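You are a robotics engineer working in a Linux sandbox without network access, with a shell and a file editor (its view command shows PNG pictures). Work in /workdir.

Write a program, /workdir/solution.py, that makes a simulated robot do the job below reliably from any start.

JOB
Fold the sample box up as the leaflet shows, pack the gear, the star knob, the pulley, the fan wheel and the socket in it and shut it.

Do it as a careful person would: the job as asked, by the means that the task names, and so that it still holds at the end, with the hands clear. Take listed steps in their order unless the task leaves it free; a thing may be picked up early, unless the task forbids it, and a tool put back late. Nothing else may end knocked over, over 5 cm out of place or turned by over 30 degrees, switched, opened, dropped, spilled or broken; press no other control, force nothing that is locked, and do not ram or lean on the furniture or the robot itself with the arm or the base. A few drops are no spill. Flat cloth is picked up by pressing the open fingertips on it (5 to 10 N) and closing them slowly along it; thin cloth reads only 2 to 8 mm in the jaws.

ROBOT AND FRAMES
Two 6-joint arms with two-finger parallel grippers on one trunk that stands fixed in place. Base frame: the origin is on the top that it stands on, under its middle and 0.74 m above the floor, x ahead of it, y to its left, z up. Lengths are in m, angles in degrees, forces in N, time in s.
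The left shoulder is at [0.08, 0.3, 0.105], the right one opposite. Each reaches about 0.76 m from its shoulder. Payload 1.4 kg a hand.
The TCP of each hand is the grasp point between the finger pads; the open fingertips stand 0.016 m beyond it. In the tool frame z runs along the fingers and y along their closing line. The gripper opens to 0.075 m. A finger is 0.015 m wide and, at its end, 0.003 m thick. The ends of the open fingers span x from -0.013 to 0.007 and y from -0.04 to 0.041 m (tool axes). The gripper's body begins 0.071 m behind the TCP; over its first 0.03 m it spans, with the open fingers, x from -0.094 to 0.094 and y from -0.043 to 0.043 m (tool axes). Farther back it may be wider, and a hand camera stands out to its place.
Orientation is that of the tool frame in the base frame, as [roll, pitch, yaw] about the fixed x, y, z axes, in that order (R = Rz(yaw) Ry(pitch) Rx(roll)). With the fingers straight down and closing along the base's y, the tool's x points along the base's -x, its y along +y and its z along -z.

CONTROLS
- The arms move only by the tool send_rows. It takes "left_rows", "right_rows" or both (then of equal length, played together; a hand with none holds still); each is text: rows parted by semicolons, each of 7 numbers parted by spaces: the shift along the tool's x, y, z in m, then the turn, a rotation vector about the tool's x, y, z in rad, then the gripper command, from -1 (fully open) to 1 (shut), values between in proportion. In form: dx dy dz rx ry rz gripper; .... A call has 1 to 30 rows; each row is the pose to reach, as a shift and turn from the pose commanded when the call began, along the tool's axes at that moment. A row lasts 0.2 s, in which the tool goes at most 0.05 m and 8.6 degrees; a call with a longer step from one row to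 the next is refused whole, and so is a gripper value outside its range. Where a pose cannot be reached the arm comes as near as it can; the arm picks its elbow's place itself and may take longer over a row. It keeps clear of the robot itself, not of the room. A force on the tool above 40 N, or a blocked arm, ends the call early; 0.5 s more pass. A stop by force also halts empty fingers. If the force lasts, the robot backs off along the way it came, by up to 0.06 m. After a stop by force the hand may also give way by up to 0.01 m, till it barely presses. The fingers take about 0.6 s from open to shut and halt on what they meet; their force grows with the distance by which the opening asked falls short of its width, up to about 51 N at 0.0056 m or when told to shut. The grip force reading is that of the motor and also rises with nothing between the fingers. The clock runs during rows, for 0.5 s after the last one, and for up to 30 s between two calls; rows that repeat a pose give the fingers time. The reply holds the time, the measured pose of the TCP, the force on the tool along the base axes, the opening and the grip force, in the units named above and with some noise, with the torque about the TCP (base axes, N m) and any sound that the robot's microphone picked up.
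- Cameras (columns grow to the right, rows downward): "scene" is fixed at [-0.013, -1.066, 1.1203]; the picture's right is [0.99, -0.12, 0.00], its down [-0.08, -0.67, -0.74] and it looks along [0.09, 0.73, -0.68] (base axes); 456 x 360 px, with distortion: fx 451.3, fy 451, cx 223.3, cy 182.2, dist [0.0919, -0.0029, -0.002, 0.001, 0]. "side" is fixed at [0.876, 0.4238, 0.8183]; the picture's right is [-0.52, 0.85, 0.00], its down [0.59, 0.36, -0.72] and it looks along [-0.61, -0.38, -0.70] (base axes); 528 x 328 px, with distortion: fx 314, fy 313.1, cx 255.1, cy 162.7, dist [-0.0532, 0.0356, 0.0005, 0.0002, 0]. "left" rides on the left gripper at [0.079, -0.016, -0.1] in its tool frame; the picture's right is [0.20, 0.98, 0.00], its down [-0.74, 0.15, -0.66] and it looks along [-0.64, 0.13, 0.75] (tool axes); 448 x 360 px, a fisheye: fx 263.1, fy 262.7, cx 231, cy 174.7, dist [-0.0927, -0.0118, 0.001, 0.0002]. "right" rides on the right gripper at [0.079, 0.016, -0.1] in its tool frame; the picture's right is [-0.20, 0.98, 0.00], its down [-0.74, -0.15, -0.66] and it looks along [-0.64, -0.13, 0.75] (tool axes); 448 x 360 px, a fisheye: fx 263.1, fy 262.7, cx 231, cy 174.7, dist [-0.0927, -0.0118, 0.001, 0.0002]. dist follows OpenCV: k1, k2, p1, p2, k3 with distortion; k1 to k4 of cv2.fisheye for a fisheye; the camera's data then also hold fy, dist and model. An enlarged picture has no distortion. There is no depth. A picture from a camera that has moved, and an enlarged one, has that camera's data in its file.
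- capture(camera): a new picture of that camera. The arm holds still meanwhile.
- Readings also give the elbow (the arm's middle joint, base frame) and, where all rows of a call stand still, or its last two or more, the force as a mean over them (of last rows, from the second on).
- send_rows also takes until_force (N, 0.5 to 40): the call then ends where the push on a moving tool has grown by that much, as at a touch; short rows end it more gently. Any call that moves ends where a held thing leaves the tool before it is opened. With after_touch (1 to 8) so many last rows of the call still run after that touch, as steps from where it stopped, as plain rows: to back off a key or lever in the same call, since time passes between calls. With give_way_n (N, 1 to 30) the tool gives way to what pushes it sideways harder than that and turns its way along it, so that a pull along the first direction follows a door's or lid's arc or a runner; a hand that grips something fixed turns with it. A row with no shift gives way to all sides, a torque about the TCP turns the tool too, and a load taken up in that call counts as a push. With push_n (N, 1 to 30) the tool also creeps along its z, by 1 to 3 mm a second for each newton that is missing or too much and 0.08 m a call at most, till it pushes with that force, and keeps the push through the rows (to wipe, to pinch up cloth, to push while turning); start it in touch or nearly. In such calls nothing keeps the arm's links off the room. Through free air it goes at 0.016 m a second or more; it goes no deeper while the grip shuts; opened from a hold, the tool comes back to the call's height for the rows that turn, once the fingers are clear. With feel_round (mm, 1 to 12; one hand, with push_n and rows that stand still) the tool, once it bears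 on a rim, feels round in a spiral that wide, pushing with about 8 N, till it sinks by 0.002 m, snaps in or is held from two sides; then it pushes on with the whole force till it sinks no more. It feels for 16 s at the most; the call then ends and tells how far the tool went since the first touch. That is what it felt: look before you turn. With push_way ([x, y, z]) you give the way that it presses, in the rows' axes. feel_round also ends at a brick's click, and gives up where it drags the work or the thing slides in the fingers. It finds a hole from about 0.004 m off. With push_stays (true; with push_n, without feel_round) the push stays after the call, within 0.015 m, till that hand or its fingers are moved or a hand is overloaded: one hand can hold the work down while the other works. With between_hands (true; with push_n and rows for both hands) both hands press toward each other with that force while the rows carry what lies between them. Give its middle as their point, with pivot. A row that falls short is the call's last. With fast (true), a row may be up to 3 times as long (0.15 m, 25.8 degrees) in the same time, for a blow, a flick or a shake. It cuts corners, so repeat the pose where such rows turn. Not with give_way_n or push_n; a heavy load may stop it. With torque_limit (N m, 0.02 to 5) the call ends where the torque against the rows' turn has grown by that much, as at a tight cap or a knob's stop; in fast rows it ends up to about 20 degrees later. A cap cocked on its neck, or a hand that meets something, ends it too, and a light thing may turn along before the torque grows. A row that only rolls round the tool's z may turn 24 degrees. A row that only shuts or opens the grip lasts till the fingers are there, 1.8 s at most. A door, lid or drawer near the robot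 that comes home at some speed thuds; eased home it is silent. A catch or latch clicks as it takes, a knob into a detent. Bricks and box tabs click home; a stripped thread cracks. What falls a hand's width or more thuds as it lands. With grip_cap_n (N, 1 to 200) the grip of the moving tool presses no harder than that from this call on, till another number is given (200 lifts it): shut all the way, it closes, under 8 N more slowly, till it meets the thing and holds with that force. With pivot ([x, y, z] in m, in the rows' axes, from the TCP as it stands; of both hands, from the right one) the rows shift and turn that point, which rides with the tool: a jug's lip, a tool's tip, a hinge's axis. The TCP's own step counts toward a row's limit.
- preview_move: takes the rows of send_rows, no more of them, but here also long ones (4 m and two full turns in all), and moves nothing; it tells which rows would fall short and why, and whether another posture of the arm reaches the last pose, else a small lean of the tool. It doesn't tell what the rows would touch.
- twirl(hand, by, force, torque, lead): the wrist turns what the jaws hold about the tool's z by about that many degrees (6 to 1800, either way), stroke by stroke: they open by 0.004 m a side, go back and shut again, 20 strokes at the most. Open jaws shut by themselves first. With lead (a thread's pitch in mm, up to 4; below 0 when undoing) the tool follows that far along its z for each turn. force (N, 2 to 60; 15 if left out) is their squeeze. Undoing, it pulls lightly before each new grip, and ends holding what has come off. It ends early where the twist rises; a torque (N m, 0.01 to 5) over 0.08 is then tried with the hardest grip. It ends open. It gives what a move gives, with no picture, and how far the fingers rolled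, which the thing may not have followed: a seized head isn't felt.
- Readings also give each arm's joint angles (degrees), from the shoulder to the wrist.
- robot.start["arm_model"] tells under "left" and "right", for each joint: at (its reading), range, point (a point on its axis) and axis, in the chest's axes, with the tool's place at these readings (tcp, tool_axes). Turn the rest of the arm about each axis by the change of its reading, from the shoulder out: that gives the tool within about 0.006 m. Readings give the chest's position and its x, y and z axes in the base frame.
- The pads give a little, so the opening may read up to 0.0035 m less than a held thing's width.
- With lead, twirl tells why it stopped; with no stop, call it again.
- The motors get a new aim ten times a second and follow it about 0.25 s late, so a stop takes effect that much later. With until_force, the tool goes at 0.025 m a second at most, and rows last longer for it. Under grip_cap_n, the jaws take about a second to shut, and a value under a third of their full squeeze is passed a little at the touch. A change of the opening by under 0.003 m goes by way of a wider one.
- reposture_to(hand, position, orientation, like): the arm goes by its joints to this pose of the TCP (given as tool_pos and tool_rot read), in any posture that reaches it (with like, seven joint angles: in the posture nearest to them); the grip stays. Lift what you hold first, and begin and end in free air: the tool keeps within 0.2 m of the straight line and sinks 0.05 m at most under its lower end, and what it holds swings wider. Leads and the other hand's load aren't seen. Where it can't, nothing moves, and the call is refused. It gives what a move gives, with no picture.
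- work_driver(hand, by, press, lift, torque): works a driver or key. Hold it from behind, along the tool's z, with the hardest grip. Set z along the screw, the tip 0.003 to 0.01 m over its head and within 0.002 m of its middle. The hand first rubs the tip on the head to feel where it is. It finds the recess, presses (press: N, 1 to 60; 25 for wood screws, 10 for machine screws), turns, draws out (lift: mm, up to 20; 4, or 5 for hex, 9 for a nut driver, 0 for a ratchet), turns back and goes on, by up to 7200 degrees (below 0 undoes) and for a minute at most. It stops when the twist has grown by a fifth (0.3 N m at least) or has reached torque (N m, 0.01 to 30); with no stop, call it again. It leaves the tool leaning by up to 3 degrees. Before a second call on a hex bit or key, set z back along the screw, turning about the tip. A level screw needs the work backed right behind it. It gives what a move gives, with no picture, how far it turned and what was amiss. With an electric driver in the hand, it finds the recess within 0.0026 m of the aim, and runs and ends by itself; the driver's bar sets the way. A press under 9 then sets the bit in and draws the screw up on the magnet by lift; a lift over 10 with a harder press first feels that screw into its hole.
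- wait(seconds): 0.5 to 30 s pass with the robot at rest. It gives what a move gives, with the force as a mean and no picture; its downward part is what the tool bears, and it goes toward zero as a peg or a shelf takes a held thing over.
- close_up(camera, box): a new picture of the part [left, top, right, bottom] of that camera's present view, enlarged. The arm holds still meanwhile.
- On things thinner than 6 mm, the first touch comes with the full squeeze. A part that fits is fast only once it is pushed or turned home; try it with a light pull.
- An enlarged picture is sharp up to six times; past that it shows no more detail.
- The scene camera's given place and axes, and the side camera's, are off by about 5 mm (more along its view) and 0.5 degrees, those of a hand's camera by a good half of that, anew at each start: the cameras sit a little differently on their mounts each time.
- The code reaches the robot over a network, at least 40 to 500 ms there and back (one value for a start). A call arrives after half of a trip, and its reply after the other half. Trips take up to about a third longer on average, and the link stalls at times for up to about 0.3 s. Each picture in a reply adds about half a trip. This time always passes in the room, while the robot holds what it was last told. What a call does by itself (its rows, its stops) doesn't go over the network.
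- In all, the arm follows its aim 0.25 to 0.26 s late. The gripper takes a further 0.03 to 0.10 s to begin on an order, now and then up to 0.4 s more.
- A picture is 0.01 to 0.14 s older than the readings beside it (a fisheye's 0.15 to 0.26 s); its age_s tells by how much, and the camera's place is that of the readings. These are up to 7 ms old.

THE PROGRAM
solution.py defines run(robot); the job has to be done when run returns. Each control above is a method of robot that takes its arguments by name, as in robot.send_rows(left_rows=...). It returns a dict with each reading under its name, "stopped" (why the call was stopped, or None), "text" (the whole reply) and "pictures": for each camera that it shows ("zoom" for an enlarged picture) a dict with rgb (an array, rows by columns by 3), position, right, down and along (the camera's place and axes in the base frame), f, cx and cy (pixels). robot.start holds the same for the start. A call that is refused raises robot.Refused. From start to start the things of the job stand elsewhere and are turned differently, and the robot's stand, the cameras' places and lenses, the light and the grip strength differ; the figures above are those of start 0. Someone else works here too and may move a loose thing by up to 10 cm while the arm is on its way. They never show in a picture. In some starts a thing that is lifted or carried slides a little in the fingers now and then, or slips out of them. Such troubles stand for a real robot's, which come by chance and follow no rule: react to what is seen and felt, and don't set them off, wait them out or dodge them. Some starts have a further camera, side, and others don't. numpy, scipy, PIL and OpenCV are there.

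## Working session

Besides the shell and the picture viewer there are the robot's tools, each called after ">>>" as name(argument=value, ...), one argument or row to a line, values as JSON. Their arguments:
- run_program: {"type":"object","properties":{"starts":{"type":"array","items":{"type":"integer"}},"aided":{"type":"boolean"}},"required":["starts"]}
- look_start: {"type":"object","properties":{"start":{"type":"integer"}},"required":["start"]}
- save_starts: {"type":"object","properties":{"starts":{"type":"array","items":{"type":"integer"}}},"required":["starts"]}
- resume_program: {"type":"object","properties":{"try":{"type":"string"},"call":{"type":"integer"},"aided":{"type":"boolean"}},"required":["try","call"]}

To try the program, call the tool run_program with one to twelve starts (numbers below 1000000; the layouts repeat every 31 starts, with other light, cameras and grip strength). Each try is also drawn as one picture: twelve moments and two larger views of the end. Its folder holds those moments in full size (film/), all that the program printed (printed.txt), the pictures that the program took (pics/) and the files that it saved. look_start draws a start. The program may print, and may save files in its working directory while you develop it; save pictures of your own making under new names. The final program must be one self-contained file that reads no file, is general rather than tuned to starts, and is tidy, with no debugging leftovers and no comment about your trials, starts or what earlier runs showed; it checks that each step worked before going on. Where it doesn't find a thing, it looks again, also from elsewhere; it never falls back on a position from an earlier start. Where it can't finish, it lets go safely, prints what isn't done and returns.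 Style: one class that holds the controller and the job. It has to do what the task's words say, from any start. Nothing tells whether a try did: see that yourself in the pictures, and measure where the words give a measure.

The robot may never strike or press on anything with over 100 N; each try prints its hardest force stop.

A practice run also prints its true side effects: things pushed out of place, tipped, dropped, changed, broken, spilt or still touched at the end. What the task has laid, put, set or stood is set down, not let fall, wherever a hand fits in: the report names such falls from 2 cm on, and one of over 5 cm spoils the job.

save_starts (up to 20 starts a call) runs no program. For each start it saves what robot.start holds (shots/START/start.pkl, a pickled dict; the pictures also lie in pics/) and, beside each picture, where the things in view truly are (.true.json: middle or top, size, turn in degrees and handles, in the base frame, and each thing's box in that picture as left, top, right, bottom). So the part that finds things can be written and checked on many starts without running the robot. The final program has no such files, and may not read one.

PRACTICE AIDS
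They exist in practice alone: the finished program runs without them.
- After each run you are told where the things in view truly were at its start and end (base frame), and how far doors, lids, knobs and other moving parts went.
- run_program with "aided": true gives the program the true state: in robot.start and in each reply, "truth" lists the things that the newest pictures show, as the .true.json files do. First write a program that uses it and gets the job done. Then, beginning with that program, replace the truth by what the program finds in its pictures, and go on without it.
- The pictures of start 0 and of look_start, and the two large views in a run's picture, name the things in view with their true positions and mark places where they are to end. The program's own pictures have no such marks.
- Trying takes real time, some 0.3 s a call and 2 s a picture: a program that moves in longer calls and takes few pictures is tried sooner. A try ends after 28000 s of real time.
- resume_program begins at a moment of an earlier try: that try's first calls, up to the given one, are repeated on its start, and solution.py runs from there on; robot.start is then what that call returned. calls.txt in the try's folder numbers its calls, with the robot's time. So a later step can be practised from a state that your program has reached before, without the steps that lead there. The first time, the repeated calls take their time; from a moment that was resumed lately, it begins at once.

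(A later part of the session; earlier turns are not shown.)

>>> run_program(
  starts=[0,3,18,94,100,108,118,120,4,9,11,14],
  aided=true,
)

```text
start 0: the program ran to its end; ended at 406 s after 262 calls; force stops 0; side effects: none; picture: runs/055_start0/film.png
truly, at the start (base frame, m): sample box middle [0.187, -0.006, 0.002], turned 45.0 degrees; gear middle [0.409, 0.382, 0.017], turned -132.0 degrees; sample box inside top [0.186, -0.004, 0.003], turned 45.0 degrees; star knob middle [0.355, 0.323, 0.017], turned -132.0 degrees; pulley middle [0.466, 0.33, 0.017], turned -132.0 degrees; fan wheel middle [0.413, 0.27, 0.017], turned -132.0 degrees; socket middle [0.524, 0.278, 0.017], turned -132.0 degrees; sample board middle [0.435, 0.304, 0.004], turned -132.0 degrees; sample box inner wall middle [0.293, -0.113, 0.002], turned to 0.0 degrees (shut 90.0, open 0.0); sample box wall top middle [0.275, -0.095, 0.002], turned to -0.0 degrees (shut 90.0, open 0.0); sample box right back ear middle [0.196, 0.141, 0.002], turned to 0.0 degrees (shut 90.0, open 0.0); sample box right side middle [0.265, 0.071, 0.002], turned to 0.0 degrees (shut 90.0, open 0.0); sample box left front ear middle [0.181, -0.155, 0.002], turned to -0.0 degrees (shut 90.0, open 0.0); sample box front wall middle [0.257, -0.076, 0.002], turned to -0.0 degrees (shut 90.0, open 0.0); sample box right lid wing middle [0.12, 0.204, 0.002], turned to 0.0 degrees (shut 90.0, open 0.0); sample box right front ear middle [0.336, -0.002, 0.002], turned to -0.0 degrees (shut 90.0, open 0.0)
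truly, at the end (base frame, m): sample box middle [0.306, -0.01, 0.002], turned 46.0 degrees; gear middle [0.409, 0.382, 0.017], turned -132.0 degrees; sample box inside top [0.305, -0.009, 0.003], turned 46.0 degrees; star knob middle [0.355, 0.323, 0.017], turned -132.0 degrees; pulley middle [0.466, 0.33, 0.017], turned -132.0 degrees; fan wheel middle [0.413, 0.27, 0.017], turned -132.0 degrees; socket middle [0.524, 0.278, 0.017], turned -132.0 degrees; sample board middle [0.435, 0.304, 0.004], turned -132.0 degrees; sample box right lid wing middle [0.232, 0.196, 0.002], turned to 0.0 degrees (shut 90.0, open 0.0); sample box right back ear middle [0.295, 0.121, 0.024], turned to -0.9 degrees (shut 90.0, open 0.0); sample box left front ear middle [0.32, -0.103, 0.024], turned to 89.6 degrees (shut 90.0, open 0.0); sample box wall top middle [0.36, -0.061, 0.047], turned to 91.0 degrees (shut 90.0, open 0.0); sample box lid flap middle [0.101, 0.184, 0.002], turned to 0.0 degrees (shut 90.0, open 0.0); sample box left side middle [0.247, -0.073, 0.024], turned to 89.3 degrees (shut 90.0, open 0.0); sample box lid middle [0.166, 0.123, 0.002], turned to -0.0 degrees (shut 90.0, open 0.0); sample box front wall middle [0.362, -0.063, 0.024], turned to 89.3 degrees (shut 90.0, open 0.0)
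truly, parts that move: sample box inner wall turns from 90 (shut) to 0 (open) degrees: 0 at the start, 0 to 109.5 on the way, 88.1 at the end; sample box wall top turns from 90 (shut) to 0 (open) degrees: -0 at the start, -0 to 105.6 on the way, 91 at the end; sample box right back ear turns from 90 (shut) to 0 (open) degrees: 0 at the start, -13.5 to 0.2 on the way, -0.9 at the end; sample box right side turns from 90 (shut) to 0 (open) degrees: 0 at the start, 0 to 140.9 on the way, 89.3 at the end; sample box left front ear turns from 90 (shut) to 0 (open) degrees: -0 at the start, -20.4 to 138.5 on the way, 89.6 at the end; sample box front wall turns from 90 (shut) to 0 (open) degrees: -0 at the start, -0.2 to 91.9 on the way, 89.3 at the end; sample box right lid wing turns from 90 (shut) to 0 (open) degrees: 0 at the start, 0 to 0 on the way, 0 at the end; sample box right front ear turns from 90 (shut) to 0 (open) degrees: -0 at the start, -13.5 to 146.8 on the way, 89.6 at the end
TROUBLE could not fold the left back ear after roll the inner wall home

start 3: the program ran to its end; ended at 960 s after 622 calls; force stops 0; side effects: none; picture: runs/055_start3/film.png
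truly, at the start (base frame, m): sample box middle [0.214, 0.042, 0.002], turned 62.0 degrees; gear middle [0.636, 0.298, 0.017], turned 138.0 degrees; sample box inside top [0.213, 0.042, 0.003], turned 62.0 degrees; star knob middle [0.576, 0.351, 0.017], turned 138.0 degrees; pulley middle [0.584, 0.24, 0.017], turned 138.0 degrees; fan wheel middle [0.524, 0.293, 0.017], turned 138.0 degrees; socket middle [0.531, 0.182, 0.017], turned 138.0 degrees; sample board middle [0.558, 0.271, 0.004], turned 138.0 degrees; sample box right side middle [0.266, 0.138, 0.002], turned to 0.0 degrees (shut 90.0, open 0.0); sample box right front ear middle [0.356, 0.09, 0.002], turned to -0.0 degrees (shut 90.0, open 0.0); sample box left front ear middle [0.253, -0.103, 0.002], turned to -0.0 degrees (shut 90.0, open 0.0); sample box right back ear middle [0.179, 0.184, 0.002], turned to 0.0 degrees (shut 90.0, open 0.0); sample box inner wall middle [0.347, -0.029, 0.002], turned to 0.0 degrees (shut 90.0, open 0.0); sample box wall top middle [0.325, -0.017, 0.002], turned to -0.0 degrees (shut 90.0, open 0.0); sample box front wall middle [0.302, -0.005, 0.002], turned to -0.0 degrees (shut 90.0, open 0.0); sample box right lid wing middle [0.088, 0.221, 0.002], turned to 0.0 degrees (shut 90.0, open 0.0)
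truly, at the end (base frame, m): sample box middle [0.308, -0.016, 0.002], turned 0.0 degrees; gear middle [0.264, 0.018, 0.012], turned 130.0 degrees; sample box inside top [0.308, -0.015, 0.003], turned 0.0 degrees; star knob middle [0.353, 0.017, 0.012], turned 140.0 degrees; pulley middle [0.261, -0.047, 0.012], turned 61.0 degrees; fan wheel middle [0.357, -0.047, 0.012], turned 140.0 degrees; socket middle [0.308, -0.014, 0.012], turned 180.0 degrees; sample board middle [0.558, 0.271, 0.004], turned 138.0 degrees; sample box wall top middle [0.308, -0.09, 0.047], turned to 88.4 degrees (shut 90.0, open 0.0); sample box front wall middle [0.308, -0.093, 0.024], turned to 89.3 degrees (shut 90.0, open 0.0); sample box lid middle [0.308, 0.066, 0.106], turned to 55.0 degrees (shut 90.0, open 0.0); sample box right front ear middle [0.367, -0.09, 0.025], turned to 89.6 degrees (shut 90.0, open 0.0); sample box inner wall middle [0.308, -0.086, 0.025], turned to 90.7 degrees (shut 90.0, open 0.0); sample box back wall middle [0.308, 0.074, 0.019], turned to 52.4 degrees (shut 90.0, open 0.0); sample box right lid wing middle [0.39, 0.049, 0.103], turned to 91.5 degrees (shut 90.0, open 0.0); sample box lid flap middle [0.308, 0.033, 0.187], turned to 23.0 degrees (shut 90.0, open 0.0)
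truly, parts that move: sample box right side turns from 90 (shut) to 0 (open) degrees: 0 at the start, 0 to 138.7 on the way, 89.1 at the end; sample box right front ear turns from 90 (shut) to 0 (open) degrees: -0 at the start, -8.8 to 144.5 on the way, 89.6 at the end; sample box left front ear turns from 90 (shut) to 0 (open) degrees: -0 at the start, -12.3 to 137.4 on the way, 89.6 at the end; sample box right back ear turns from 90 (shut) to 0 (open) degrees: 0 at the start, -8.8 to 147.8 on the way, 86.8 at the end; sample box inner wall turns from 90 (shut) to 0 (open) degrees: 0 at the start, 0 to 107.7 on the way, 90.7 at the end; sample box wall top turns from 90 (shut) to 0 (open) degrees: -0 at the start, -0 to 100 on the way, 88.4 at the end; sample box front wall turns from 90 (shut) to 0 (open) degrees: -0 at the start, -0 to 92.3 on the way, 89.3 at the end; sample box right lid wing turns from 90 (shut) to 0 (open) degrees: 0 at the start, 0 to 162 on the way, 91.5 at the end
TROUBLE could not shut the lid after pack the socket

start 18: the program ran to its end; ended at 1025 s after 621 calls; force stops 0; side effects: none; picture: runs/055_start18/film.png
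truly, at the start (base frame, m): sample box middle [0.227, 0.026, 0.002], turned 13.0 degrees; gear middle [0.428, 0.408, 0.017], turned -109.0 degrees; sample box inside top [0.227, 0.028, 0.003], turned 13.0 degrees; star knob middle [0.402, 0.332, 0.017], turned -109.0 degrees; pulley middle [0.502, 0.383, 0.017], turned -109.0 degrees; fan wheel middle [0.476, 0.307, 0.017], turned -109.0 degrees; socket middle [0.576, 0.357, 0.017], turned -109.0 degrees; sample board middle [0.483, 0.347, 0.004], turned -109.0 degrees; sample box right lid wing middle [0.28, 0.239, 0.002], turned to 0.0 degrees (shut 90.0, open 0.0); sample box right back ear middle [0.311, 0.147, 0.002], turned to 0.0 degrees (shut 90.0, open 0.0); sample box inner wall middle [0.262, -0.121, 0.002], turned to 0.0 degrees (shut 90.0, open 0.0); sample box lid middle [0.184, 0.214, 0.002], turned to 0.0 degrees (shut 90.0, open 0.0); sample box lid flap middle [0.163, 0.301, 0.002], turned to 0.0 degrees (shut 90.0, open 0.0); sample box wall top middle [0.256, -0.096, 0.002], turned to -0.0 degrees (shut 90.0, open 0.0); sample box right front ear middle [0.357, -0.049, 0.002], turned to -0.0 degrees (shut 90.0, open 0.0); sample box right side middle [0.334, 0.051, 0.002], turned to 0.0 degrees (shut 90.0, open 0.0)
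truly, at the end (base frame, m): sample box middle [0.309, -0.018, 0.002], turned 0.0 degrees; gear middle [0.265, 0.016, 0.012], turned -108.0 degrees; star knob middle [0.356, 0.016, 0.012], turned -100.0 degrees; pulley middle [0.263, -0.047, 0.012], turned -164.0 degrees; fan wheel middle [0.356, -0.049, 0.012], turned -109.0 degrees; socket middle [0.311, -0.014, 0.012], turned -126.0 degrees; sample board middle [0.483, 0.347, 0.004], turned -109.0 degrees; sample box wall top middle [0.309, -0.092, 0.047], turned to 90.8 degrees (shut 90.0, open 0.0); sample box lid flap middle [0.309, -0.082, 0.064], turned to 87.9 degrees (shut 90.0, open 0.0); sample box front wall middle [0.309, -0.095, 0.024], turned to 89.3 degrees (shut 90.0, open 0.0); sample box inner wall middle [0.309, -0.088, 0.024], turned to 88.3 degrees (shut 90.0, open 0.0); sample box back wall middle [0.308, 0.06, 0.024], turned to 85.7 degrees (shut 90.0, open 0.0); sample box right back ear middle [0.37, 0.056, 0.024], turned to 89.2 degrees (shut 90.0, open 0.0); sample box left back ear middle [0.247, 0.055, 0.024], turned to 89.3 degrees (shut 90.0, open 0.0); sample box lid middle [0.309, -0.008, 0.064], turned to 80.0 degrees (shut 90.0, open 0.0); sample box right lid wing middle [0.39, -0.014, 0.048], turned to 94.2 degrees (shut 90.0, open 0.0)
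truly, parts that move: sample box right lid wing turns from 90 (shut) to 0 (open) degrees: 0 at the start, 0 to 163 on the way, 94.2 at the end; sample box right back ear turns from 90 (shut) to 0 (open) degrees: 0 at the start, -13.5 to 145.1 on the way, 89.2 at the end; sample box inner wall turns from 90 (shut) to 0 (open) degrees: 0 at the start, 0 to 109.2 on the way, 88.3 at the end; sample box lid turns from 90 (shut) to 0 (open) degrees: 0 at the start, -0.2 to 80.1 on the way, 80 at the end; sample box lid flap turns from 90 (shut) to 0 (open) degrees: 0 at the start, 0 to 99.7 on the way, 87.9 at the end; sample box wall top turns from 90 (shut) to 0 (open) degrees: -0 at the start, -0 to 99.5 on the way, 90.8 at the end; sample box right front ear turns from 90 (shut) to 0 (open) degrees: -0 at the start, -13.6 to 145.7 on the way, 89.6 at the end; sample box right side turns from 90 (shut) to 0 (open) degrees: 0 at the start, 0 to 140.9 on the way, 89.3 at the end
TROUBLE could not shut the lid after pack the socket

start 94: the program ran to its end; ended at 935 s after 630 calls; force stops 0; side effects: none; picture: runs/055_start94/film.png
truly, at the start (base frame, m): sample box middle [0.224, 0.011, 0.002], turned 70.0 degrees; gear middle [0.411, 0.369, 0.017], turned -142.0 degrees; sample box inside top [0.223, 0.011, 0.003], turned 70.0 degrees; star knob middle [0.348, 0.32, 0.017], turned -142.0 degrees; pulley middle [0.459, 0.308, 0.017], turned -142.0 degrees; fan wheel middle [0.396, 0.258, 0.017], turned -142.0 degrees; socket middle [0.507, 0.246, 0.017], turned -142.0 degrees; sample board middle [0.424, 0.288, 0.004], turned -142.0 degrees; sample box left front ear middle [0.283, -0.126, 0.002], turned to -0.0 degrees (shut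 90.0, open 0.0); sample box right front ear middle [0.357, 0.079, 0.002], turned to -0.0 degrees (shut 90.0, open 0.0); sample box right side middle [0.261, 0.114, 0.002], turned to 0.0 degrees (shut 90.0, open 0.0); sample box inner wall middle [0.366, -0.04, 0.002], turned to 0.0 degrees (shut 90.0, open 0.0); sample box wall top middle [0.342, -0.032, 0.002], turned to -0.0 degrees (shut 90.0, open 0.0); sample box right back ear middle [0.169, 0.147, 0.002], turned to 0.0 degrees (shut 90.0, open 0.0); sample box front wall middle [0.318, -0.023, 0.002], turned to -0.0 degrees (shut 90.0, open 0.0); sample box left side middle [0.187, -0.092, 0.002], turned to 0.0 degrees (shut 90.0, open 0.0)
truly, at the end (base frame, m): sample box middle [0.311, -0.017, 0.002], turned 0.0 degrees; gear middle [0.267, 0.017, 0.012], turned -140.0 degrees; sample box inside top [0.311, -0.015, 0.003], turned 0.0 degrees; star knob middle [0.36, 0.016, 0.012], turned -140.0 degrees; pulley middle [0.268, -0.046, 0.012], turned -168.0 degrees; fan wheel middle [0.36, -0.052, 0.012], turned -129.0 degrees; socket middle [0.312, -0.016, 0.012], turned -151.0 degrees; sample board middle [0.424, 0.288, 0.004], turned -142.0 degrees; sample box wall top middle [0.311, -0.09, 0.047], turned to 90.4 degrees (shut 90.0, open 0.0); sample box lid middle [0.31, 0.072, 0.106], turned to 53.3 degrees (shut 90.0, open 0.0); sample box front wall middle [0.311, -0.094, 0.024], turned to 89.3 degrees (shut 90.0, open 0.0); sample box right front ear middle [0.369, -0.09, 0.024], turned to 89.6 degrees (shut 90.0, open 0.0); sample box inner wall middle [0.311, -0.087, 0.024], turned to 88.7 degrees (shut 90.0, open 0.0); sample box left front ear middle [0.253, -0.091, 0.024], turned to 89.6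 degrees (shut 90.0, open 0.0); sample box right lid wing middle [0.393, 0.055, 0.105], turned to 89.1 degrees (shut 90.0, open 0.0); sample box lid flap middle [0.31, 0.045, 0.19], turned to 21.3 degrees (shut 90.0, open 0.0)
truly, parts that move: sample box left front ear turns from 90 (shut) to 0 (open) degrees: -0 at the start, -21.2 to 138.3 on the way, 89.6 at the end; sample box right front ear turns from 90 (shut) to 0 (open) degrees: -0 at the start, -19.2 to 147 on the way, 89.6 at the end; sample box right side turns from 90 (shut) to 0 (open) degrees: 0 at the start, 0 to 142.9 on the way, 89.2 at the end; sample box inner wall turns from 90 (shut) to 0 (open) degrees: 0 at the start, 0 to 107.7 on the way, 88.7 at the end; sample box wall top turns from 90 (shut) to 0 (open) degrees: -0 at the start, -0 to 100.6 on the way, 90.4 at the end; sample box right back ear turns from 90 (shut) to 0 (open) degrees: 0 at the start, -19.2 to 148.5 on the way, 88.9 at the end; sample box front wall turns from 90 (shut) to 0 (open) degrees: -0 at the start, -0 to 91.7 on the way, 89.3 at the end; sample box left side turns from 90 (shut) to 0 (open) degrees: 0 at the start, 0 to 143.6 on the way, 89.3 at the end
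TROUBLE could not shut the lid after pack the socket

start 100: the program ran to its end; ended at 1003 s after 659 calls; force stops 0; side effects: none; picture: runs/055_start100/film.png
truly, at the start (base frame, m): sample box middle [0.188, 0.028, 0.002], turned 40.0 degrees; gear middle [0.453, 0.29, 0.017], turned -140.0 degrees; sample box inside top [0.187, 0.029, 0.003], turned 40.0 degrees; star knob middle [0.391, 0.239, 0.017], turned -140.0 degrees; pulley middle [0.503, 0.23, 0.017], turned -140.0 degrees; fan wheel middle [0.441, 0.179, 0.017], turned -140.0 degrees; socket middle [0.553, 0.17, 0.017], turned -140.0 degrees; sample board middle [0.468, 0.209, 0.004], turned -140.0 degrees; sample box right back ear middle [0.207, 0.173, 0.002], turned to 0.0 degrees (shut 90.0, open 0.0); sample box right side middle [0.271, 0.098, 0.002], turned to 0.0 degrees (shut 90.0, open 0.0); sample box inner wall middle [0.285, -0.087, 0.002], turned to 0.0 degrees (shut 90.0, open 0.0); sample box right lid wing middle [0.137, 0.242, 0.002], turned to 0.0 degrees (shut 90.0, open 0.0); sample box wall top middle [0.269, -0.068, 0.002], turned to -0.0 degrees (shut 90.0, open 0.0); sample box right front ear middle [0.337, 0.02, 0.002], turned to -0.0 degrees (shut 90.0, open 0.0); sample box left front ear middle [0.17, -0.12, 0.002], turned to -0.0 degrees (shut 90.0, open 0.0); sample box front wall middle [0.252, -0.048, 0.002], turned to -0.0 degrees (shut 90.0, open 0.0)
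truly, at the end (base frame, m): sample box middle [0.305, -0.018, 0.002], turned 0.0 degrees; gear middle [0.257, 0.016, 0.012], turned 130.0 degrees; sample box inside top [0.305, -0.016, 0.003], turned 0.0 degrees; star knob middle [0.35, 0.015, 0.012], turned -172.0 degrees; pulley middle [0.257, -0.048, 0.012], turned 172.0 degrees; fan wheel middle [0.352, -0.047, 0.012], turned -178.0 degrees; socket middle [0.308, -0.015, 0.012], turned 179.0 degrees; sample board middle [0.468, 0.209, 0.004], turned -140.0 degrees; sample box wall top middle [0.305, -0.091, 0.047], turned to 89.3 degrees (shut 90.0, open 0.0); sample box front wall middle [0.305, -0.094, 0.024], turned to 89.3 degrees (shut 90.0, open 0.0); sample box right front ear middle [0.363, -0.091, 0.024], turned to 89.6 degrees (shut 90.0, open 0.0); sample box inner wall middle [0.305, -0.087, 0.024], turned to 89.8 degrees (shut 90.0, open 0.0); sample box lid flap middle [0.305, -0.083, 0.026], turned to 86.0 degrees (shut 90.0, open 0.0); sample box left front ear middle [0.246, -0.091, 0.024], turned to 89.6 degrees (shut 90.0, open 0.0); sample box back wall middle [0.305, 0.06, 0.024], turned to 87.3 degrees (shut 90.0, open 0.0); sample box right back ear middle [0.366, 0.056, 0.024], turned to 89.4 degrees (shut 90.0, open 0.0)
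truly, parts that move: sample box right back ear turns from 90 (shut) to 0 (open) degrees: 0 at the start, -9.4 to 144.9 on the way, 89.4 at the end; sample box right side turns from 90 (shut) to 0 (open) degrees: 0 at the start, 0 to 138.9 on the way, 89.2 at the end; sample box inner wall turns from 90 (shut) to 0 (open) degrees: 0 at the start, 0 to 109.2 on the way, 89.8 at the end; sample box right lid wing turns from 90 (shut) to 0 (open) degrees: 0 at the start, 0 to 163.1 on the way, 92.8 at the end; sample box wall top turns from 90 (shut) to 0 (open) degrees: -0 at the start, -0 to 102.5 on the way, 89.3 at the end; sample box right front ear turns from 90 (shut) to 0 (open) degrees: -0 at the start, -9.4 to 145.3 on the way, 89.6 at the end; sample box left front ear turns from 90 (shut) to 0 (open) degrees: -0 at the start, -18.8 to 138.1 on the way, 89.6 at the end; sample box front wall turns from 90 (shut) to 0 (open) degrees: -0 at the start, -0.1 to 91.9 on the way, 89.3 at the end
DONE after shut the lid

start 108: the program ran to its end; ended at 886 s after 641 calls; force stops 0; side effects: none; picture: runs/055_start108/film.png
truly, at the start (base frame, m): sample box middle [0.225, 0.061, 0.002], turned 37.0 degrees; gear middle [0.558, 0.211, 0.017], turned 61.0 degrees; sample box inside top [0.224, 0.063, 0.003], turned 37.0 degrees; star knob middle [0.597, 0.281, 0.017], turned 61.0 degrees; pulley middle [0.49, 0.249, 0.017], turned 61.0 degrees; fan wheel middle [0.529, 0.319, 0.017], turned 61.0 degrees; socket middle [0.422, 0.288, 0.017], turned 61.0 degrees; sample board middle [0.515, 0.281, 0.004], turned 61.0 degrees; sample box right back ear middle [0.252, 0.206, 0.002], turned to 0.0 degrees (shut 90.0, open 0.0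); sample box right side middle [0.312, 0.127, 0.002], turned to 0.0 degrees (shut 90.0, open 0.0); sample box right lid wing middle [0.185, 0.277, 0.002], turned to 0.0 degrees (shut 90.0, open 0.0); sample box right front ear middle [0.373, 0.046, 0.002], turned to -0.0 degrees (shut 90.0, open 0.0); sample box inner wall middle [0.316, -0.059, 0.002], turned to 0.0 degrees (shut 90.0, open 0.0); sample box wall top middle [0.301, -0.038, 0.002], turned to -0.0 degrees (shut 90.0, open 0.0); sample box back wall middle [0.165, 0.14, 0.002], turned to -0.0 degrees (shut 90.0, open 0.0); sample box left front ear middle [0.2, -0.086, 0.002], turned to -0.0 degrees (shut 90.0, open 0.0)
truly, at the end (base frame, m): sample box middle [0.311, -0.016, 0.002], turned 0.0 degrees; gear middle [0.264, 0.017, 0.012], turned 62.0 degrees; sample box inside top [0.311, -0.014, 0.003], turned 0.0 degrees; star knob middle [0.358, 0.018, 0.012], turned 62.0 degrees; pulley middle [0.267, -0.044, 0.012], turned 37.0 degrees; fan wheel middle [0.357, -0.048, 0.012], turned 57.0 degrees; socket middle [0.313, -0.013, 0.012], turned 90.0 degrees; sample board middle [0.515, 0.282, 0.004], turned 61.0 degrees; sample box lid middle [0.311, 0.074, 0.106], turned to 52.6 degrees (shut 90.0, open 0.0); sample box wall top middle [0.312, -0.089, 0.047], turned to 90.2 degrees (shut 90.0, open 0.0); sample box front wall middle [0.312, -0.093, 0.024], turned to 89.3 degrees (shut 90.0, open 0.0); sample box right front ear middle [0.37, -0.089, 0.024], turned to 89.6 degrees (shut 90.0, open 0.0); sample box inner wall middle [0.312, -0.086, 0.024], turned to 88.9 degrees (shut 90.0, open 0.0); sample box left front ear middle [0.253, -0.089, 0.024], turned to 89.6 degrees (shut 90.0, open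 0.0); sample box right lid wing middle [0.392, 0.057, 0.105], turned to 95.6 degrees (shut 90.0, open 0.0); sample box back wall middle [0.311, 0.075, 0.019], turned to 50.1 degrees (shut 90.0, open 0.0)
truly, parts that move: sample box right back ear turns from 90 (shut) to 0 (open) degrees: 0 at the start, -13.2 to 152 on the way, 88.9 at the end; sample box right side turns from 90 (shut) to 0 (open) degrees: 0 at the start, 0 to 140.8 on the way, 89.2 at the end; sample box right lid wing turns from 90 (shut) to 0 (open) degrees: 0 at the start, 0 to 165 on the way, 95.6 at the end; sample box right front ear turns from 90 (shut) to 0 (open) degrees: -0 at the start, -13.2 to 128.8 on the way, 89.6 at the end; sample box inner wall turns from 90 (shut) to 0 (open) degrees: 0 at the start, 0 to 108.1 on the way, 88.9 at the end; sample box wall top turns from 90 (shut) to 0 (open) degrees: -0 at the start, -0 to 101.4 on the way, 90.2 at the end; sample box back wall turns from 90 (shut) to 0 (open) degrees: -0 at the start, -0.4 to 90.6 on the way, 50.1 at the end; sample box left front ear turns from 90 (shut) to 0 (open) degrees: -0 at the start, -13.8 to 133.4 on the way, 89.6 at the end
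TROUBLE could not shut the lid after pack the socket

start 118: the program ran to its end; ended at 1086 s after 693 calls; force stops 0; side effects: none; picture: runs/055_start118/film.png
truly, at the start (base frame, m): sample box middle [0.265, 0.107, 0.002], turned 40.0 degrees; gear middle [0.478, 0.186, 0.017], turned 40.0 degrees; sample box inside top [0.264, 0.108, 0.003], turned 40.0 degrees; star knob middle [0.539, 0.238, 0.017], turned 40.0 degrees; pulley middle [0.428, 0.246, 0.017], turned 40.0 degrees; fan wheel middle [0.489, 0.297, 0.017], turned 40.0 degrees; socket middle [0.377, 0.305, 0.017], turned 40.0 degrees; sample board middle [0.462, 0.267, 0.004], turned 40.0 degrees; sample box right back ear middle [0.285, 0.253, 0.002], turned to 0.0 degrees (shut 90.0, open 0.0); sample box right side middle [0.349, 0.177, 0.002], turned to 0.0 degrees (shut 90.0, open 0.0); sample box right lid wing middle [0.215, 0.321, 0.002], turned to 0.0 degrees (shut 90.0, open 0.0); sample box right front ear middle [0.414, 0.099, 0.002], turned to -0.0 degrees (shut 90.0, open 0.0); sample box back wall middle [0.201, 0.183, 0.002], turned to -0.0 degrees (shut 90.0, open 0.0); sample box lid middle [0.141, 0.255, 0.002], turned to 0.0 degrees (shut 90.0, open 0.0); sample box front wall middle [0.329, 0.031, 0.002], turned to -0.0 degrees (shut 90.0, open 0.0); sample box wall top middle [0.346, 0.011, 0.002], turned to -0.0 degrees (shut 90.0, open 0.0)
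truly, at the end (base frame, m): sample box middle [0.309, -0.016, 0.002], turned 0.0 degrees; gear middle [0.264, 0.02, 0.012], turned 85.0 degrees; sample box inside top [0.309, -0.014, 0.003], turned 0.0 degrees; star knob middle [0.358, 0.018, 0.012], turned 40.0 degrees; pulley middle [0.264, -0.041, 0.012], turned 72.0 degrees; fan wheel middle [0.357, -0.044, 0.012], turned 49.0 degrees; socket middle [0.309, -0.011, 0.012], turned 0.0 degrees; sample board middle [0.462, 0.267, 0.004], turned 40.0 degrees; sample box wall top middle [0.308, -0.089, 0.046], turned to 92.3 degrees (shut 90.0, open 0.0); sample box lid middle [0.309, 0.073, 0.106], turned to 53.4 degrees (shut 90.0, open 0.0); sample box front wall middle [0.308, -0.092, 0.024], turned to 89.4 degrees (shut 90.0, open 0.0); sample box right front ear middle [0.366, -0.09, 0.024], turned to 89.6 degrees (shut 90.0, open 0.0); sample box inner wall middle [0.308, -0.085, 0.024], turned to 86.8 degrees (shut 90.0, open 0.0); sample box left front ear middle [0.25, -0.089, 0.024], turned to 89.6 degrees (shut 90.0, open 0.0); sample box back wall middle [0.31, 0.075, 0.019], turned to 50.1 degrees (shut 90.0, open 0.0); sample box lid flap middle [0.309, 0.047, 0.19], turned to 19.0 degrees (shut 90.0, open 0.0)
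truly, parts that move: sample box right back ear turns from 90 (shut) to 0 (open) degrees: 0 at the start, -4.9 to 147 on the way, 89 at the end; sample box right side turns from 90 (shut) to 0 (open) degrees: 0 at the start, 0 to 136.8 on the way, 89.8 at the end; sample box right lid wing turns from 90 (shut) to 0 (open) degrees: 0 at the start, 0 to 157.2 on the way, 90 at the end; sample box right front ear turns from 90 (shut) to 0 (open) degrees: -0 at the start, -4.9 to 144.1 on the way, 89.6 at the end; sample box back wall turns from 90 (shut) to 0 (open) degrees: -0 at the start, -0.2 to 90.6 on the way, 50.1 at the end; sample box lid turns from 90 (shut) to 0 (open) degrees: 0 at the start, -0.4 to 91.9 on the way, 53.4 at the end; sample box front wall turns from 90 (shut) to 0 (open) degrees: -0 at the start, -0 to 92.3 on the way, 89.4 at the end; sample box wall top turns from 90 (shut) to 0 (open) degrees: -0 at the start, -0 to 99.4 on the way, 92.3 at the end
TROUBLE could not shut the lid after pack the socket

start 120: the program ran to its end; ended at 930 s after 618 calls; force stops 0; side effects: none; picture: runs/055_start120/film.png
truly, at the start (base frame, m): sample box middle [0.213, 0.012, 0.002], turned 50.0 degrees; gear middle [0.501, 0.287, 0.017], turned 131.0 degrees; sample box inside top [0.212, 0.013, 0.003], turned 50.0 degrees; star knob middle [0.449, 0.347, 0.017], turned 131.0 degrees; pulley middle [0.443, 0.235, 0.017], turned 131.0 degrees; fan wheel middle [0.39, 0.296, 0.017], turned 131.0 degrees; socket middle [0.384, 0.184, 0.017], turned 131.0 degrees; sample board middle [0.421, 0.269, 0.004], turned 131.0 degrees; sample box inner wall middle [0.328, -0.086, 0.002], turned to 0.0 degrees (shut 90.0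, open 0.0); sample box right side middle [0.284, 0.095, 0.002], turned to 0.0 degrees (shut 90.0, open 0.0); sample box right back ear middle [0.208, 0.158, 0.002], turned to 0.0 degrees (shut 90.0, open 0.0); sample box left front ear middle [0.221, -0.137, 0.002], turned to -0.0 degrees (shut 90.0, open 0.0); sample box wall top middle [0.309, -0.069, 0.002], turned to -0.0 degrees (shut 90.0, open 0.0); sample box front wall middle [0.289, -0.053, 0.002], turned to -0.0 degrees (shut 90.0, open 0.0); sample box right front ear middle [0.361, 0.029, 0.002], turned to -0.0 degrees (shut 90.0, open 0.0); sample box right lid wing middle [0.127, 0.214, 0.002], turned to 0.0 degrees (shut 90.0, open 0.0)
truly, at the end (base frame, m): sample box middle [0.308, -0.022, 0.002], turned 1.0 degrees; gear middle [0.263, 0.009, 0.012], turned 97.0 degrees; sample box inside top [0.308, -0.02, 0.003], turned 1.0 degrees; star knob middle [0.354, 0.01, 0.012], turned 83.0 degrees; pulley middle [0.256, -0.052, 0.012], turned 60.0 degrees; fan wheel middle [0.359, -0.053, 0.012], turned 88.0 degrees; socket middle [0.308, -0.021, 0.012], turned 106.0 degrees; sample board middle [0.421, 0.269, 0.004], turned 131.0 degrees; sample box wall top middle [0.309, -0.095, 0.047], turned to 89.3 degrees (shut 90.0, open 0.0); sample box front wall middle [0.309, -0.099, 0.024], turned to 89.3 degrees (shut 90.0, open 0.0); sample box right front ear middle [0.367, -0.095, 0.024], turned to 89.6 degrees (shut 90.0, open 0.0); sample box inner wall middle [0.308, -0.091, 0.024], turned to 89.8 degrees (shut 90.0, open 0.0); sample box lid flap middle [0.308, -0.087, 0.027], turned to 86.3 degrees (shut 90.0, open 0.0); sample box left front ear middle [0.25, -0.096, 0.024], turned to 89.6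 degrees (shut 90.0, open 0.0); sample box back wall middle [0.307, 0.056, 0.024], turned to 87.2 degrees (shut 90.0, open 0.0); sample box right back ear middle [0.368, 0.052, 0.024], turned to 89.3 degrees (shut 90.0, open 0.0)
truly, parts that move: sample box inner wall turns from 90 (shut) to 0 (open) degrees: 0 at the start, 0 to 107.8 on the way, 89.8 at the end; sample box right side turns from 90 (shut) to 0 (open) degrees: 0 at the start, 0 to 140.9 on the way, 89.2 at the end; sample box right back ear turns from 90 (shut) to 0 (open) degrees: 0 at the start, -13.4 to 144 on the way, 89.3 at the end; sample box left front ear turns from 90 (shut) to 0 (open) degrees: -0 at the start, -18.9 to 140.6 on the way, 89.6 at the end; sample box wall top turns from 90 (shut) to 0 (open) degrees: -0 at the start, -0 to 100.1 on the way, 89.3 at the end; sample box front wall turns from 90 (shut) to 0 (open) degrees: -0 at the start, -0 to 91.9 on the way, 89.3 at the end; sample box right front ear turns from 90 (shut) to 0 (open) degrees: -0 at the start, -13.4 to 144 on the way, 89.6 at the end; sample box right lid wing turns from 90 (shut) to 0 (open) degrees: 0 at the start, 0 to 161.6 on the way, 93.1 at the end
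DONE after shut the lid

start 4: the program ran to its end; ended at 1075 s after 610 calls; force stops 0; side effects: none; picture: runs/055_start4/film.png
truly, at the start (base frame, m): sample box middle [0.271, 0.073, 0.002], turned 38.0 degrees; gear middle [0.438, 0.278, 0.017], turned -43.0 degrees; sample box inside top [0.27, 0.074, 0.003], turned 38.0 degrees; star knob middle [0.496, 0.223, 0.017], turned -43.0 degrees; pulley middle [0.491, 0.335, 0.017], turned -43.0 degrees; fan wheel middle [0.55, 0.28, 0.017], turned -43.0 degrees; socket middle [0.545, 0.392, 0.017], turned -43.0 degrees; sample board middle [0.516, 0.303, 0.004], turned -43.0 degrees; sample box right back ear middle [0.295, 0.218, 0.002], turned to 0.0 degrees (shut 90.0, open 0.0); sample box right side middle [0.357, 0.14, 0.002], turned to 0.0 degrees (shut 90.0, open 0.0); sample box right lid wing middle [0.227, 0.288, 0.002], turned to 0.0 degrees (shut 90.0, open 0.0); sample box back wall middle [0.209, 0.151, 0.002], turned to -0.0 degrees (shut 90.0, open 0.0); sample box right front ear middle [0.419, 0.06, 0.002], turned to -0.0 degrees (shut 90.0, open 0.0); sample box inner wall middle [0.364, -0.045, 0.002], turned to 0.0 degrees (shut 90.0, open 0.0); sample box lid middle [0.151, 0.225, 0.002], turned to 0.0 degrees (shut 90.0, open 0.0); sample box left front ear middle [0.248, -0.075, 0.002], turned to -0.0 degrees (shut 90.0, open 0.0)
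truly, at the end (base frame, m): sample box middle [0.309, -0.021, 0.002], turned 0.0 degrees; gear middle [0.266, 0.013, 0.012], turned -50.0 degrees; sample box inside top [0.309, -0.019, 0.003], turned 0.0 degrees; star knob middle [0.356, 0.011, 0.012], turned -35.0 degrees; pulley middle [0.265, -0.05, 0.012], turned -42.0 degrees; fan wheel middle [0.357, -0.051, 0.012], turned -44.0 degrees; socket middle [0.311, -0.02, 0.012], turned 0.0 degrees; sample board middle [0.516, 0.303, 0.004], turned -43.0 degrees; sample box wall top middle [0.31, -0.095, 0.046], turned to 91.7 degrees (shut 90.0, open 0.0); sample box lid flap middle [0.31, -0.085, 0.064], turned to 87.9 degrees (shut 90.0, open 0.0); sample box front wall middle [0.31, -0.098, 0.024], turned to 89.3 degrees (shut 90.0, open 0.0); sample box right front ear middle [0.368, -0.094, 0.024], turned to 89.6 degrees (shut 90.0, open 0.0); sample box inner wall middle [0.31, -0.091, 0.024], turned to 87.4 degrees (shut 90.0, open 0.0); sample box left front ear middle [0.251, -0.095, 0.024], turned to 89.6 degrees (shut 90.0, open 0.0); sample box back wall middle [0.309, 0.057, 0.024], turned to 85.8 degrees (shut 90.0, open 0.0); sample box right back ear middle [0.37, 0.053, 0.024], turned to 89.2 degrees (shut 90.0, open 0.0)
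truly, parts that move: sample box right back ear turns from 90 (shut) to 0 (open) degrees: 0 at the start, -21.2 to 146.2 on the way, 89.2 at the end; sample box right side turns from 90 (shut) to 0 (open) degrees: 0 at the start, 0 to 143.6 on the way, 89.4 at the end; sample box right lid wing turns from 90 (shut) to 0 (open) degrees: 0 at the start, 0 to 164.1 on the way, 96.1 at the end; sample box back wall turns from 90 (shut) to 0 (open) degrees: -0 at the start, -0 to 90.7 on the way, 85.8 at the end; sample box right front ear turns from 90 (shut) to 0 (open) degrees: -0 at the start, -21.2 to 147.9 on the way, 89.6 at the end; sample box inner wall turns from 90 (shut) to 0 (open) degrees: 0 at the start, 0 to 108.5 on the way, 87.4 at the end; sample box lid turns from 90 (shut) to 0 (open) degrees: 0 at the start, -0.2 to 80.1 on the way, 80.1 at the end; sample box left front ear turns from 90 (shut) to 0 (open) degrees: -0 at the start, -23.6 to 140.1 on the way, 89.6 at the end
TROUBLE could not shut the lid after pack the socket

start 9: the program ran to its end; ended at 1044 s after 630 calls; force stops 0; side effects: none; picture: runs/055_start9/film.png
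truly, at the start (base frame, m): sample box middle [0.22, 0.027, 0.002], turned 44.0 degrees; gear middle [0.446, 0.218, 0.017], turned 48.0 degrees; sample box inside top [0.218, 0.028, 0.003], turned 44.0 degrees; star knob middle [0.5, 0.278, 0.017], turned 48.0 degrees; pulley middle [0.388, 0.271, 0.017], turned 48.0 degrees; fan wheel middle [0.442, 0.33, 0.017], turned 48.0 degrees; socket middle [0.33, 0.323, 0.017], turned 48.0 degrees; sample board middle [0.419, 0.296, 0.004], turned 48.0 degrees; sample box right back ear middle [0.228, 0.173, 0.002], turned to 0.0 degrees (shut 90.0, open 0.0); sample box right side middle [0.298, 0.103, 0.002], turned to 0.0 degrees (shut 90.0, open 0.0); sample box inner wall middle [0.325, -0.081, 0.002], turned to 0.0 degrees (shut 90.0, open 0.0); sample box wall top middle [0.307, -0.063, 0.002], turned to -0.0 degrees (shut 90.0, open 0.0); sample box right lid wing middle [0.153, 0.236, 0.002], turned to 0.0 degrees (shut 90.0, open 0.0); sample box left front ear middle [0.213, -0.122, 0.002], turned to -0.0 degrees (shut 90.0, open 0.0); sample box right front ear middle [0.369, 0.03, 0.002], turned to -0.0 degrees (shut 90.0, open 0.0); sample box front wall middle [0.289, -0.044, 0.002], turned to -0.0 degrees (shut 90.0, open 0.0)
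truly, at the end (base frame, m): sample box middle [0.309, -0.018, 0.002], turned 0.0 degrees; gear middle [0.266, 0.018, 0.012], turned 72.0 degrees; sample box inside top [0.309, -0.016, 0.003], turned 0.0 degrees; star knob middle [0.359, 0.016, 0.012], turned 43.0 degrees; pulley middle [0.262, -0.05, 0.012], turned 27.0 degrees; fan wheel middle [0.358, -0.047, 0.012], turned 44.0 degrees; socket middle [0.314, -0.017, 0.012], turned 75.0 degrees; sample board middle [0.419, 0.296, 0.004], turned 48.0 degrees; sample box wall top middle [0.309, -0.091, 0.046], turned to 93.2 degrees (shut 90.0, open 0.0); sample box lid middle [0.309, 0.07, 0.106], turned to 53.7 degrees (shut 90.0, open 0.0); sample box front wall middle [0.309, -0.095, 0.024], turned to 89.4 degrees (shut 90.0, open 0.0); sample box inner wall middle [0.309, -0.088, 0.024], turned to 85.8 degrees (shut 90.0, open 0.0); sample box left front ear middle [0.251, -0.091, 0.024], turned to 89.6 degrees (shut 90.0, open 0.0); sample box back wall middle [0.309, 0.073, 0.019], turned to 50.3 degrees (shut 90.0, open 0.0); sample box right lid wing middle [0.391, 0.053, 0.104], turned to 89.6 degrees (shut 90.0, open 0.0); sample box lid flap middle [0.309, 0.043, 0.19], turned to 20.3 degrees (shut 90.0, open 0.0)
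truly, parts that move: sample box right back ear turns from 90 (shut) to 0 (open) degrees: 0 at the start, -13.5 to 145.9 on the way, 88.9 at the end; sample box right side turns from 90 (shut) to 0 (open) degrees: 0 at the start, 0 to 140.9 on the way, 89.7 at the end; sample box inner wall turns from 90 (shut) to 0 (open) degrees: 0 at the start, 0 to 108 on the way, 85.8 at the end; sample box wall top turns from 90 (shut) to 0 (open) degrees: -0 at the start, -0 to 99.8 on the way, 93.2 at the end; sample box right lid wing turns from 90 (shut) to 0 (open) degrees: 0 at the start, 0 to 156.6 on the way, 89.6 at the end; sample box left front ear turns from 90 (shut) to 0 (open) degrees: -0 at the start, -20.4 to 137.7 on the way, 89.6 at the end; sample box right front ear turns from 90 (shut) to 0 (open) degrees: -0 at the start, -13.5 to 146.3 on the way, 89.6 at the end; sample box front wall turns from 90 (shut) to 0 (open) degrees: -0 at the start, -0.1 to 91.9 on the way, 89.4 at the end
TROUBLE could not shut the lid after pack the socket

start 11: the program ran to its end; ended at 1003 s after 692 calls; force stops 0; side effects: none; picture: runs/055_start11/film.png
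truly, at the start (base frame, m): sample box middle [0.218, 0.056, 0.002], turned 37.0 degrees; gear middle [0.438, 0.294, 0.017], turned 19.0 degrees; sample box inside top [0.217, 0.058, 0.003], turned 37.0 degrees; star knob middle [0.513, 0.321, 0.017], turned 19.0 degrees; pulley middle [0.412, 0.368, 0.017], turned 19.0 degrees; fan wheel middle [0.488, 0.394, 0.017], turned 19.0 degrees; socket middle [0.386, 0.441, 0.017], turned 19.0 degrees; sample board middle [0.452, 0.375, 0.004], turned 19.0 degrees; sample box right back ear middle [0.246, 0.2, 0.002], turned to 0.0 degrees (shut 90.0, open 0.0); sample box right side middle [0.306, 0.122, 0.002], turned to 0.0 degrees (shut 90.0, open 0.0); sample box right lid wing middle [0.18, 0.273, 0.002], turned to 0.0 degrees (shut 90.0, open 0.0); sample box inner wall middle [0.308, -0.064, 0.002], turned to 0.0 degrees (shut 90.0, open 0.0); sample box right front ear middle [0.366, 0.04, 0.002], turned to -0.0 degrees (shut 90.0, open 0.0); sample box wall top middle [0.293, -0.044, 0.002], turned to -0.0 degrees (shut 90.0, open 0.0); sample box back wall middle [0.159, 0.136, 0.002], turned to -0.0 degrees (shut 90.0, open 0.0); sample box left front ear middle [0.192, -0.09, 0.002], turned to -0.0 degrees (shut 90.0, open 0.0)
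truly, at the end (base frame, m): sample box middle [0.308, -0.02, 0.002], turned 0.0 degrees; gear middle [0.266, 0.013, 0.012], turned 14.0 degrees; sample box inside top [0.308, -0.019, 0.003], turned 0.0 degrees; star knob middle [0.355, 0.012, 0.012], turned 23.0 degrees; pulley middle [0.267, -0.048, 0.012], turned -8.0 degrees; fan wheel middle [0.356, -0.048, 0.012], turned 24.0 degrees; socket middle [0.311, -0.019, 0.012], turned 0.0 degrees; sample board middle [0.452, 0.375, 0.004], turned 19.0 degrees; sample box wall top middle [0.308, -0.094, 0.047], turned to 89.1 degrees (shut 90.0, open 0.0); sample box front wall middle [0.308, -0.097, 0.024], turned to 89.3 degrees (shut 90.0, open 0.0); sample box lid middle [0.309, 0.069, 0.106], turned to 52.6 degrees (shut 90.0, open 0.0); sample box right front ear middle [0.366, -0.094, 0.024], turned to 89.6 degrees (shut 90.0, open 0.0); sample box inner wall middle [0.308, -0.09, 0.025], turned to 90.0 degrees (shut 90.0, open 0.0); sample box left front ear middle [0.25, -0.094, 0.024], turned to 89.6 degrees (shut 90.0, open 0.0); sample box right lid wing middle [0.389, 0.052, 0.105], turned to 96.6 degrees (shut 90.0, open 0.0); sample box back wall middle [0.309, 0.071, 0.019], turned to 50.1 degrees (shut 90.0, open 0.0)
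truly, parts that move: sample box right back ear turns from 90 (shut) to 0 (open) degrees: 0 at the start, -7.2 to 145.7 on the way, 88.9 at the end; sample box right side turns from 90 (shut) to 0 (open) degrees: 0 at the start, 0 to 137.9 on the way, 89.4 at the end; sample box right lid wing turns from 90 (shut) to 0 (open) degrees: 0 at the start, 0 to 169.6 on the way, 96.6 at the end; sample box inner wall turns from 90 (shut) to 0 (open) degrees: 0 at the start, 0 to 109.9 on the way, 90 at the end; sample box right front ear turns from 90 (shut) to 0 (open) degrees: -0 at the start, -7.3 to 129.9 on the way, 89.6 at the end; sample box wall top turns from 90 (shut) to 0 (open) degrees: -0 at the start, -0 to 99.4 on the way, 89.1 at the end; sample box back wall turns from 90 (shut) to 0 (open) degrees: -0 at the start, -0.1 to 91 on the way, 50.1 at the end; sample box left front ear turns from 90 (shut) to 0 (open) degrees: -0 at the start, -16 to 140.2 on the way, 89.6 at the end
TROUBLE could not shut the lid after pack the socket

start 14: the program ran to its end; ended at 933 s after 616 calls; force stops 0; side effects: none; picture: runs/055_start14/film.png
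truly, at the start (base frame, m): sample box middle [0.248, 0.082, 0.002], turned 43.0 degrees; gear middle [0.431, 0.295, 0.017], turned 44.0 degrees; sample box inside top [0.247, 0.084, 0.003], turned 43.0 degrees; star knob middle [0.488, 0.35, 0.017], turned 44.0 degrees; pulley middle [0.377, 0.35, 0.017], turned 44.0 degrees; fan wheel middle [0.434, 0.406, 0.017], turned 44.0 degrees; socket middle [0.322, 0.406, 0.017], turned 44.0 degrees; sample board middle [0.409, 0.374, 0.004], turned 44.0 degrees; sample box right back ear middle [0.26, 0.229, 0.002], turned to 0.0 degrees (shut 90.0, open 0.0); sample box right side middle [0.328, 0.157, 0.002], turned to 0.0 degrees (shut 90.0, open 0.0); sample box right lid wing middle [0.186, 0.293, 0.002], turned to 0.0 degrees (shut 90.0, open 0.0); sample box right front ear middle [0.397, 0.082, 0.002], turned to -0.0 degrees (shut 90.0, open 0.0); sample box back wall middle [0.18, 0.155, 0.002], turned to -0.0 degrees (shut 90.0, open 0.0); sample box inner wall middle [0.351, -0.028, 0.002], turned to 0.0 degrees (shut 90.0, open 0.0); sample box left front ear middle [0.238, -0.067, 0.002], turned to -0.0 degrees (shut 90.0, open 0.0); sample box lid middle [0.116, 0.224, 0.002], turned to 0.0 degrees (shut 90.0, open 0.0)
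truly, at the end (base frame, m): sample box middle [0.308, -0.019, 0.002], turned 0.0 degrees; gear middle [0.262, 0.016, 0.012], turned 45.0 degrees; sample box inside top [0.308, -0.017, 0.003], turned 0.0 degrees; star knob middle [0.353, 0.015, 0.012], turned 52.0 degrees; pulley middle [0.262, -0.046, 0.012], turned 42.0 degrees; fan wheel middle [0.355, -0.048, 0.012], turned 42.0 degrees; socket middle [0.306, -0.014, 0.012], turned 32.0 degrees; sample board middle [0.409, 0.374, 0.004], turned 44.0 degrees; sample box wall top middle [0.308, -0.093, 0.047], turned to 89.6 degrees (shut 90.0, open 0.0); sample box front wall middle [0.308, -0.096, 0.024], turned to 89.3 degrees (shut 90.0, open 0.0); sample box right front ear middle [0.366, -0.092, 0.024], turned to 89.6 degrees (shut 90.0, open 0.0); sample box inner wall middle [0.308, -0.089, 0.024], turned to 89.5 degrees (shut 90.0, open 0.0); sample box lid flap middle [0.308, -0.084, 0.026], turned to 85.7 degrees (shut 90.0, open 0.0); sample box left front ear middle [0.25, -0.093, 0.024], turned to 89.6 degrees (shut 90.0, open 0.0); sample box back wall middle [0.307, 0.059, 0.024], turned to 87.3 degrees (shut 90.0, open 0.0); sample box right back ear middle [0.368, 0.055, 0.024], turned to 89.3 degrees (shut 90.0, open 0.0)
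truly, parts that move: sample box right back ear turns from 90 (shut) to 0 (open) degrees: 0 at the start, -9.1 to 147.6 on the way, 89.3 at the end; sample box right side turns from 90 (shut) to 0 (open) degrees: 0 at the start, 0 to 138.8 on the way, 89.4 at the end; sample box right lid wing turns from 90 (shut) to 0 (open) degrees: 0 at the start, 0 to 156.4 on the way, 91.1 at the end; sample box right front ear turns from 90 (shut) to 0 (open) degrees: -0 at the start, -9.1 to 145.5 on the way, 89.6 at the end; sample box back wall turns from 90 (shut) to 0 (open) degrees: -0 at the start, -0.2 to 90.6 on the way, 87.3 at the end; sample box inner wall turns from 90 (shut) to 0 (open) degrees: 0 at the start, 0 to 107.6 on the way, 89.5 at the end; sample box left front ear turns from 90 (shut) to 0 (open) degrees: -0 at the start, -20.7 to 137.7 on the way, 89.6 at the end; sample box lid turns from 90 (shut) to 0 (open) degrees: 0 at the start, -0.8 to 93.8 on the way, 93.8 at the end
DONE after shut the lid
```

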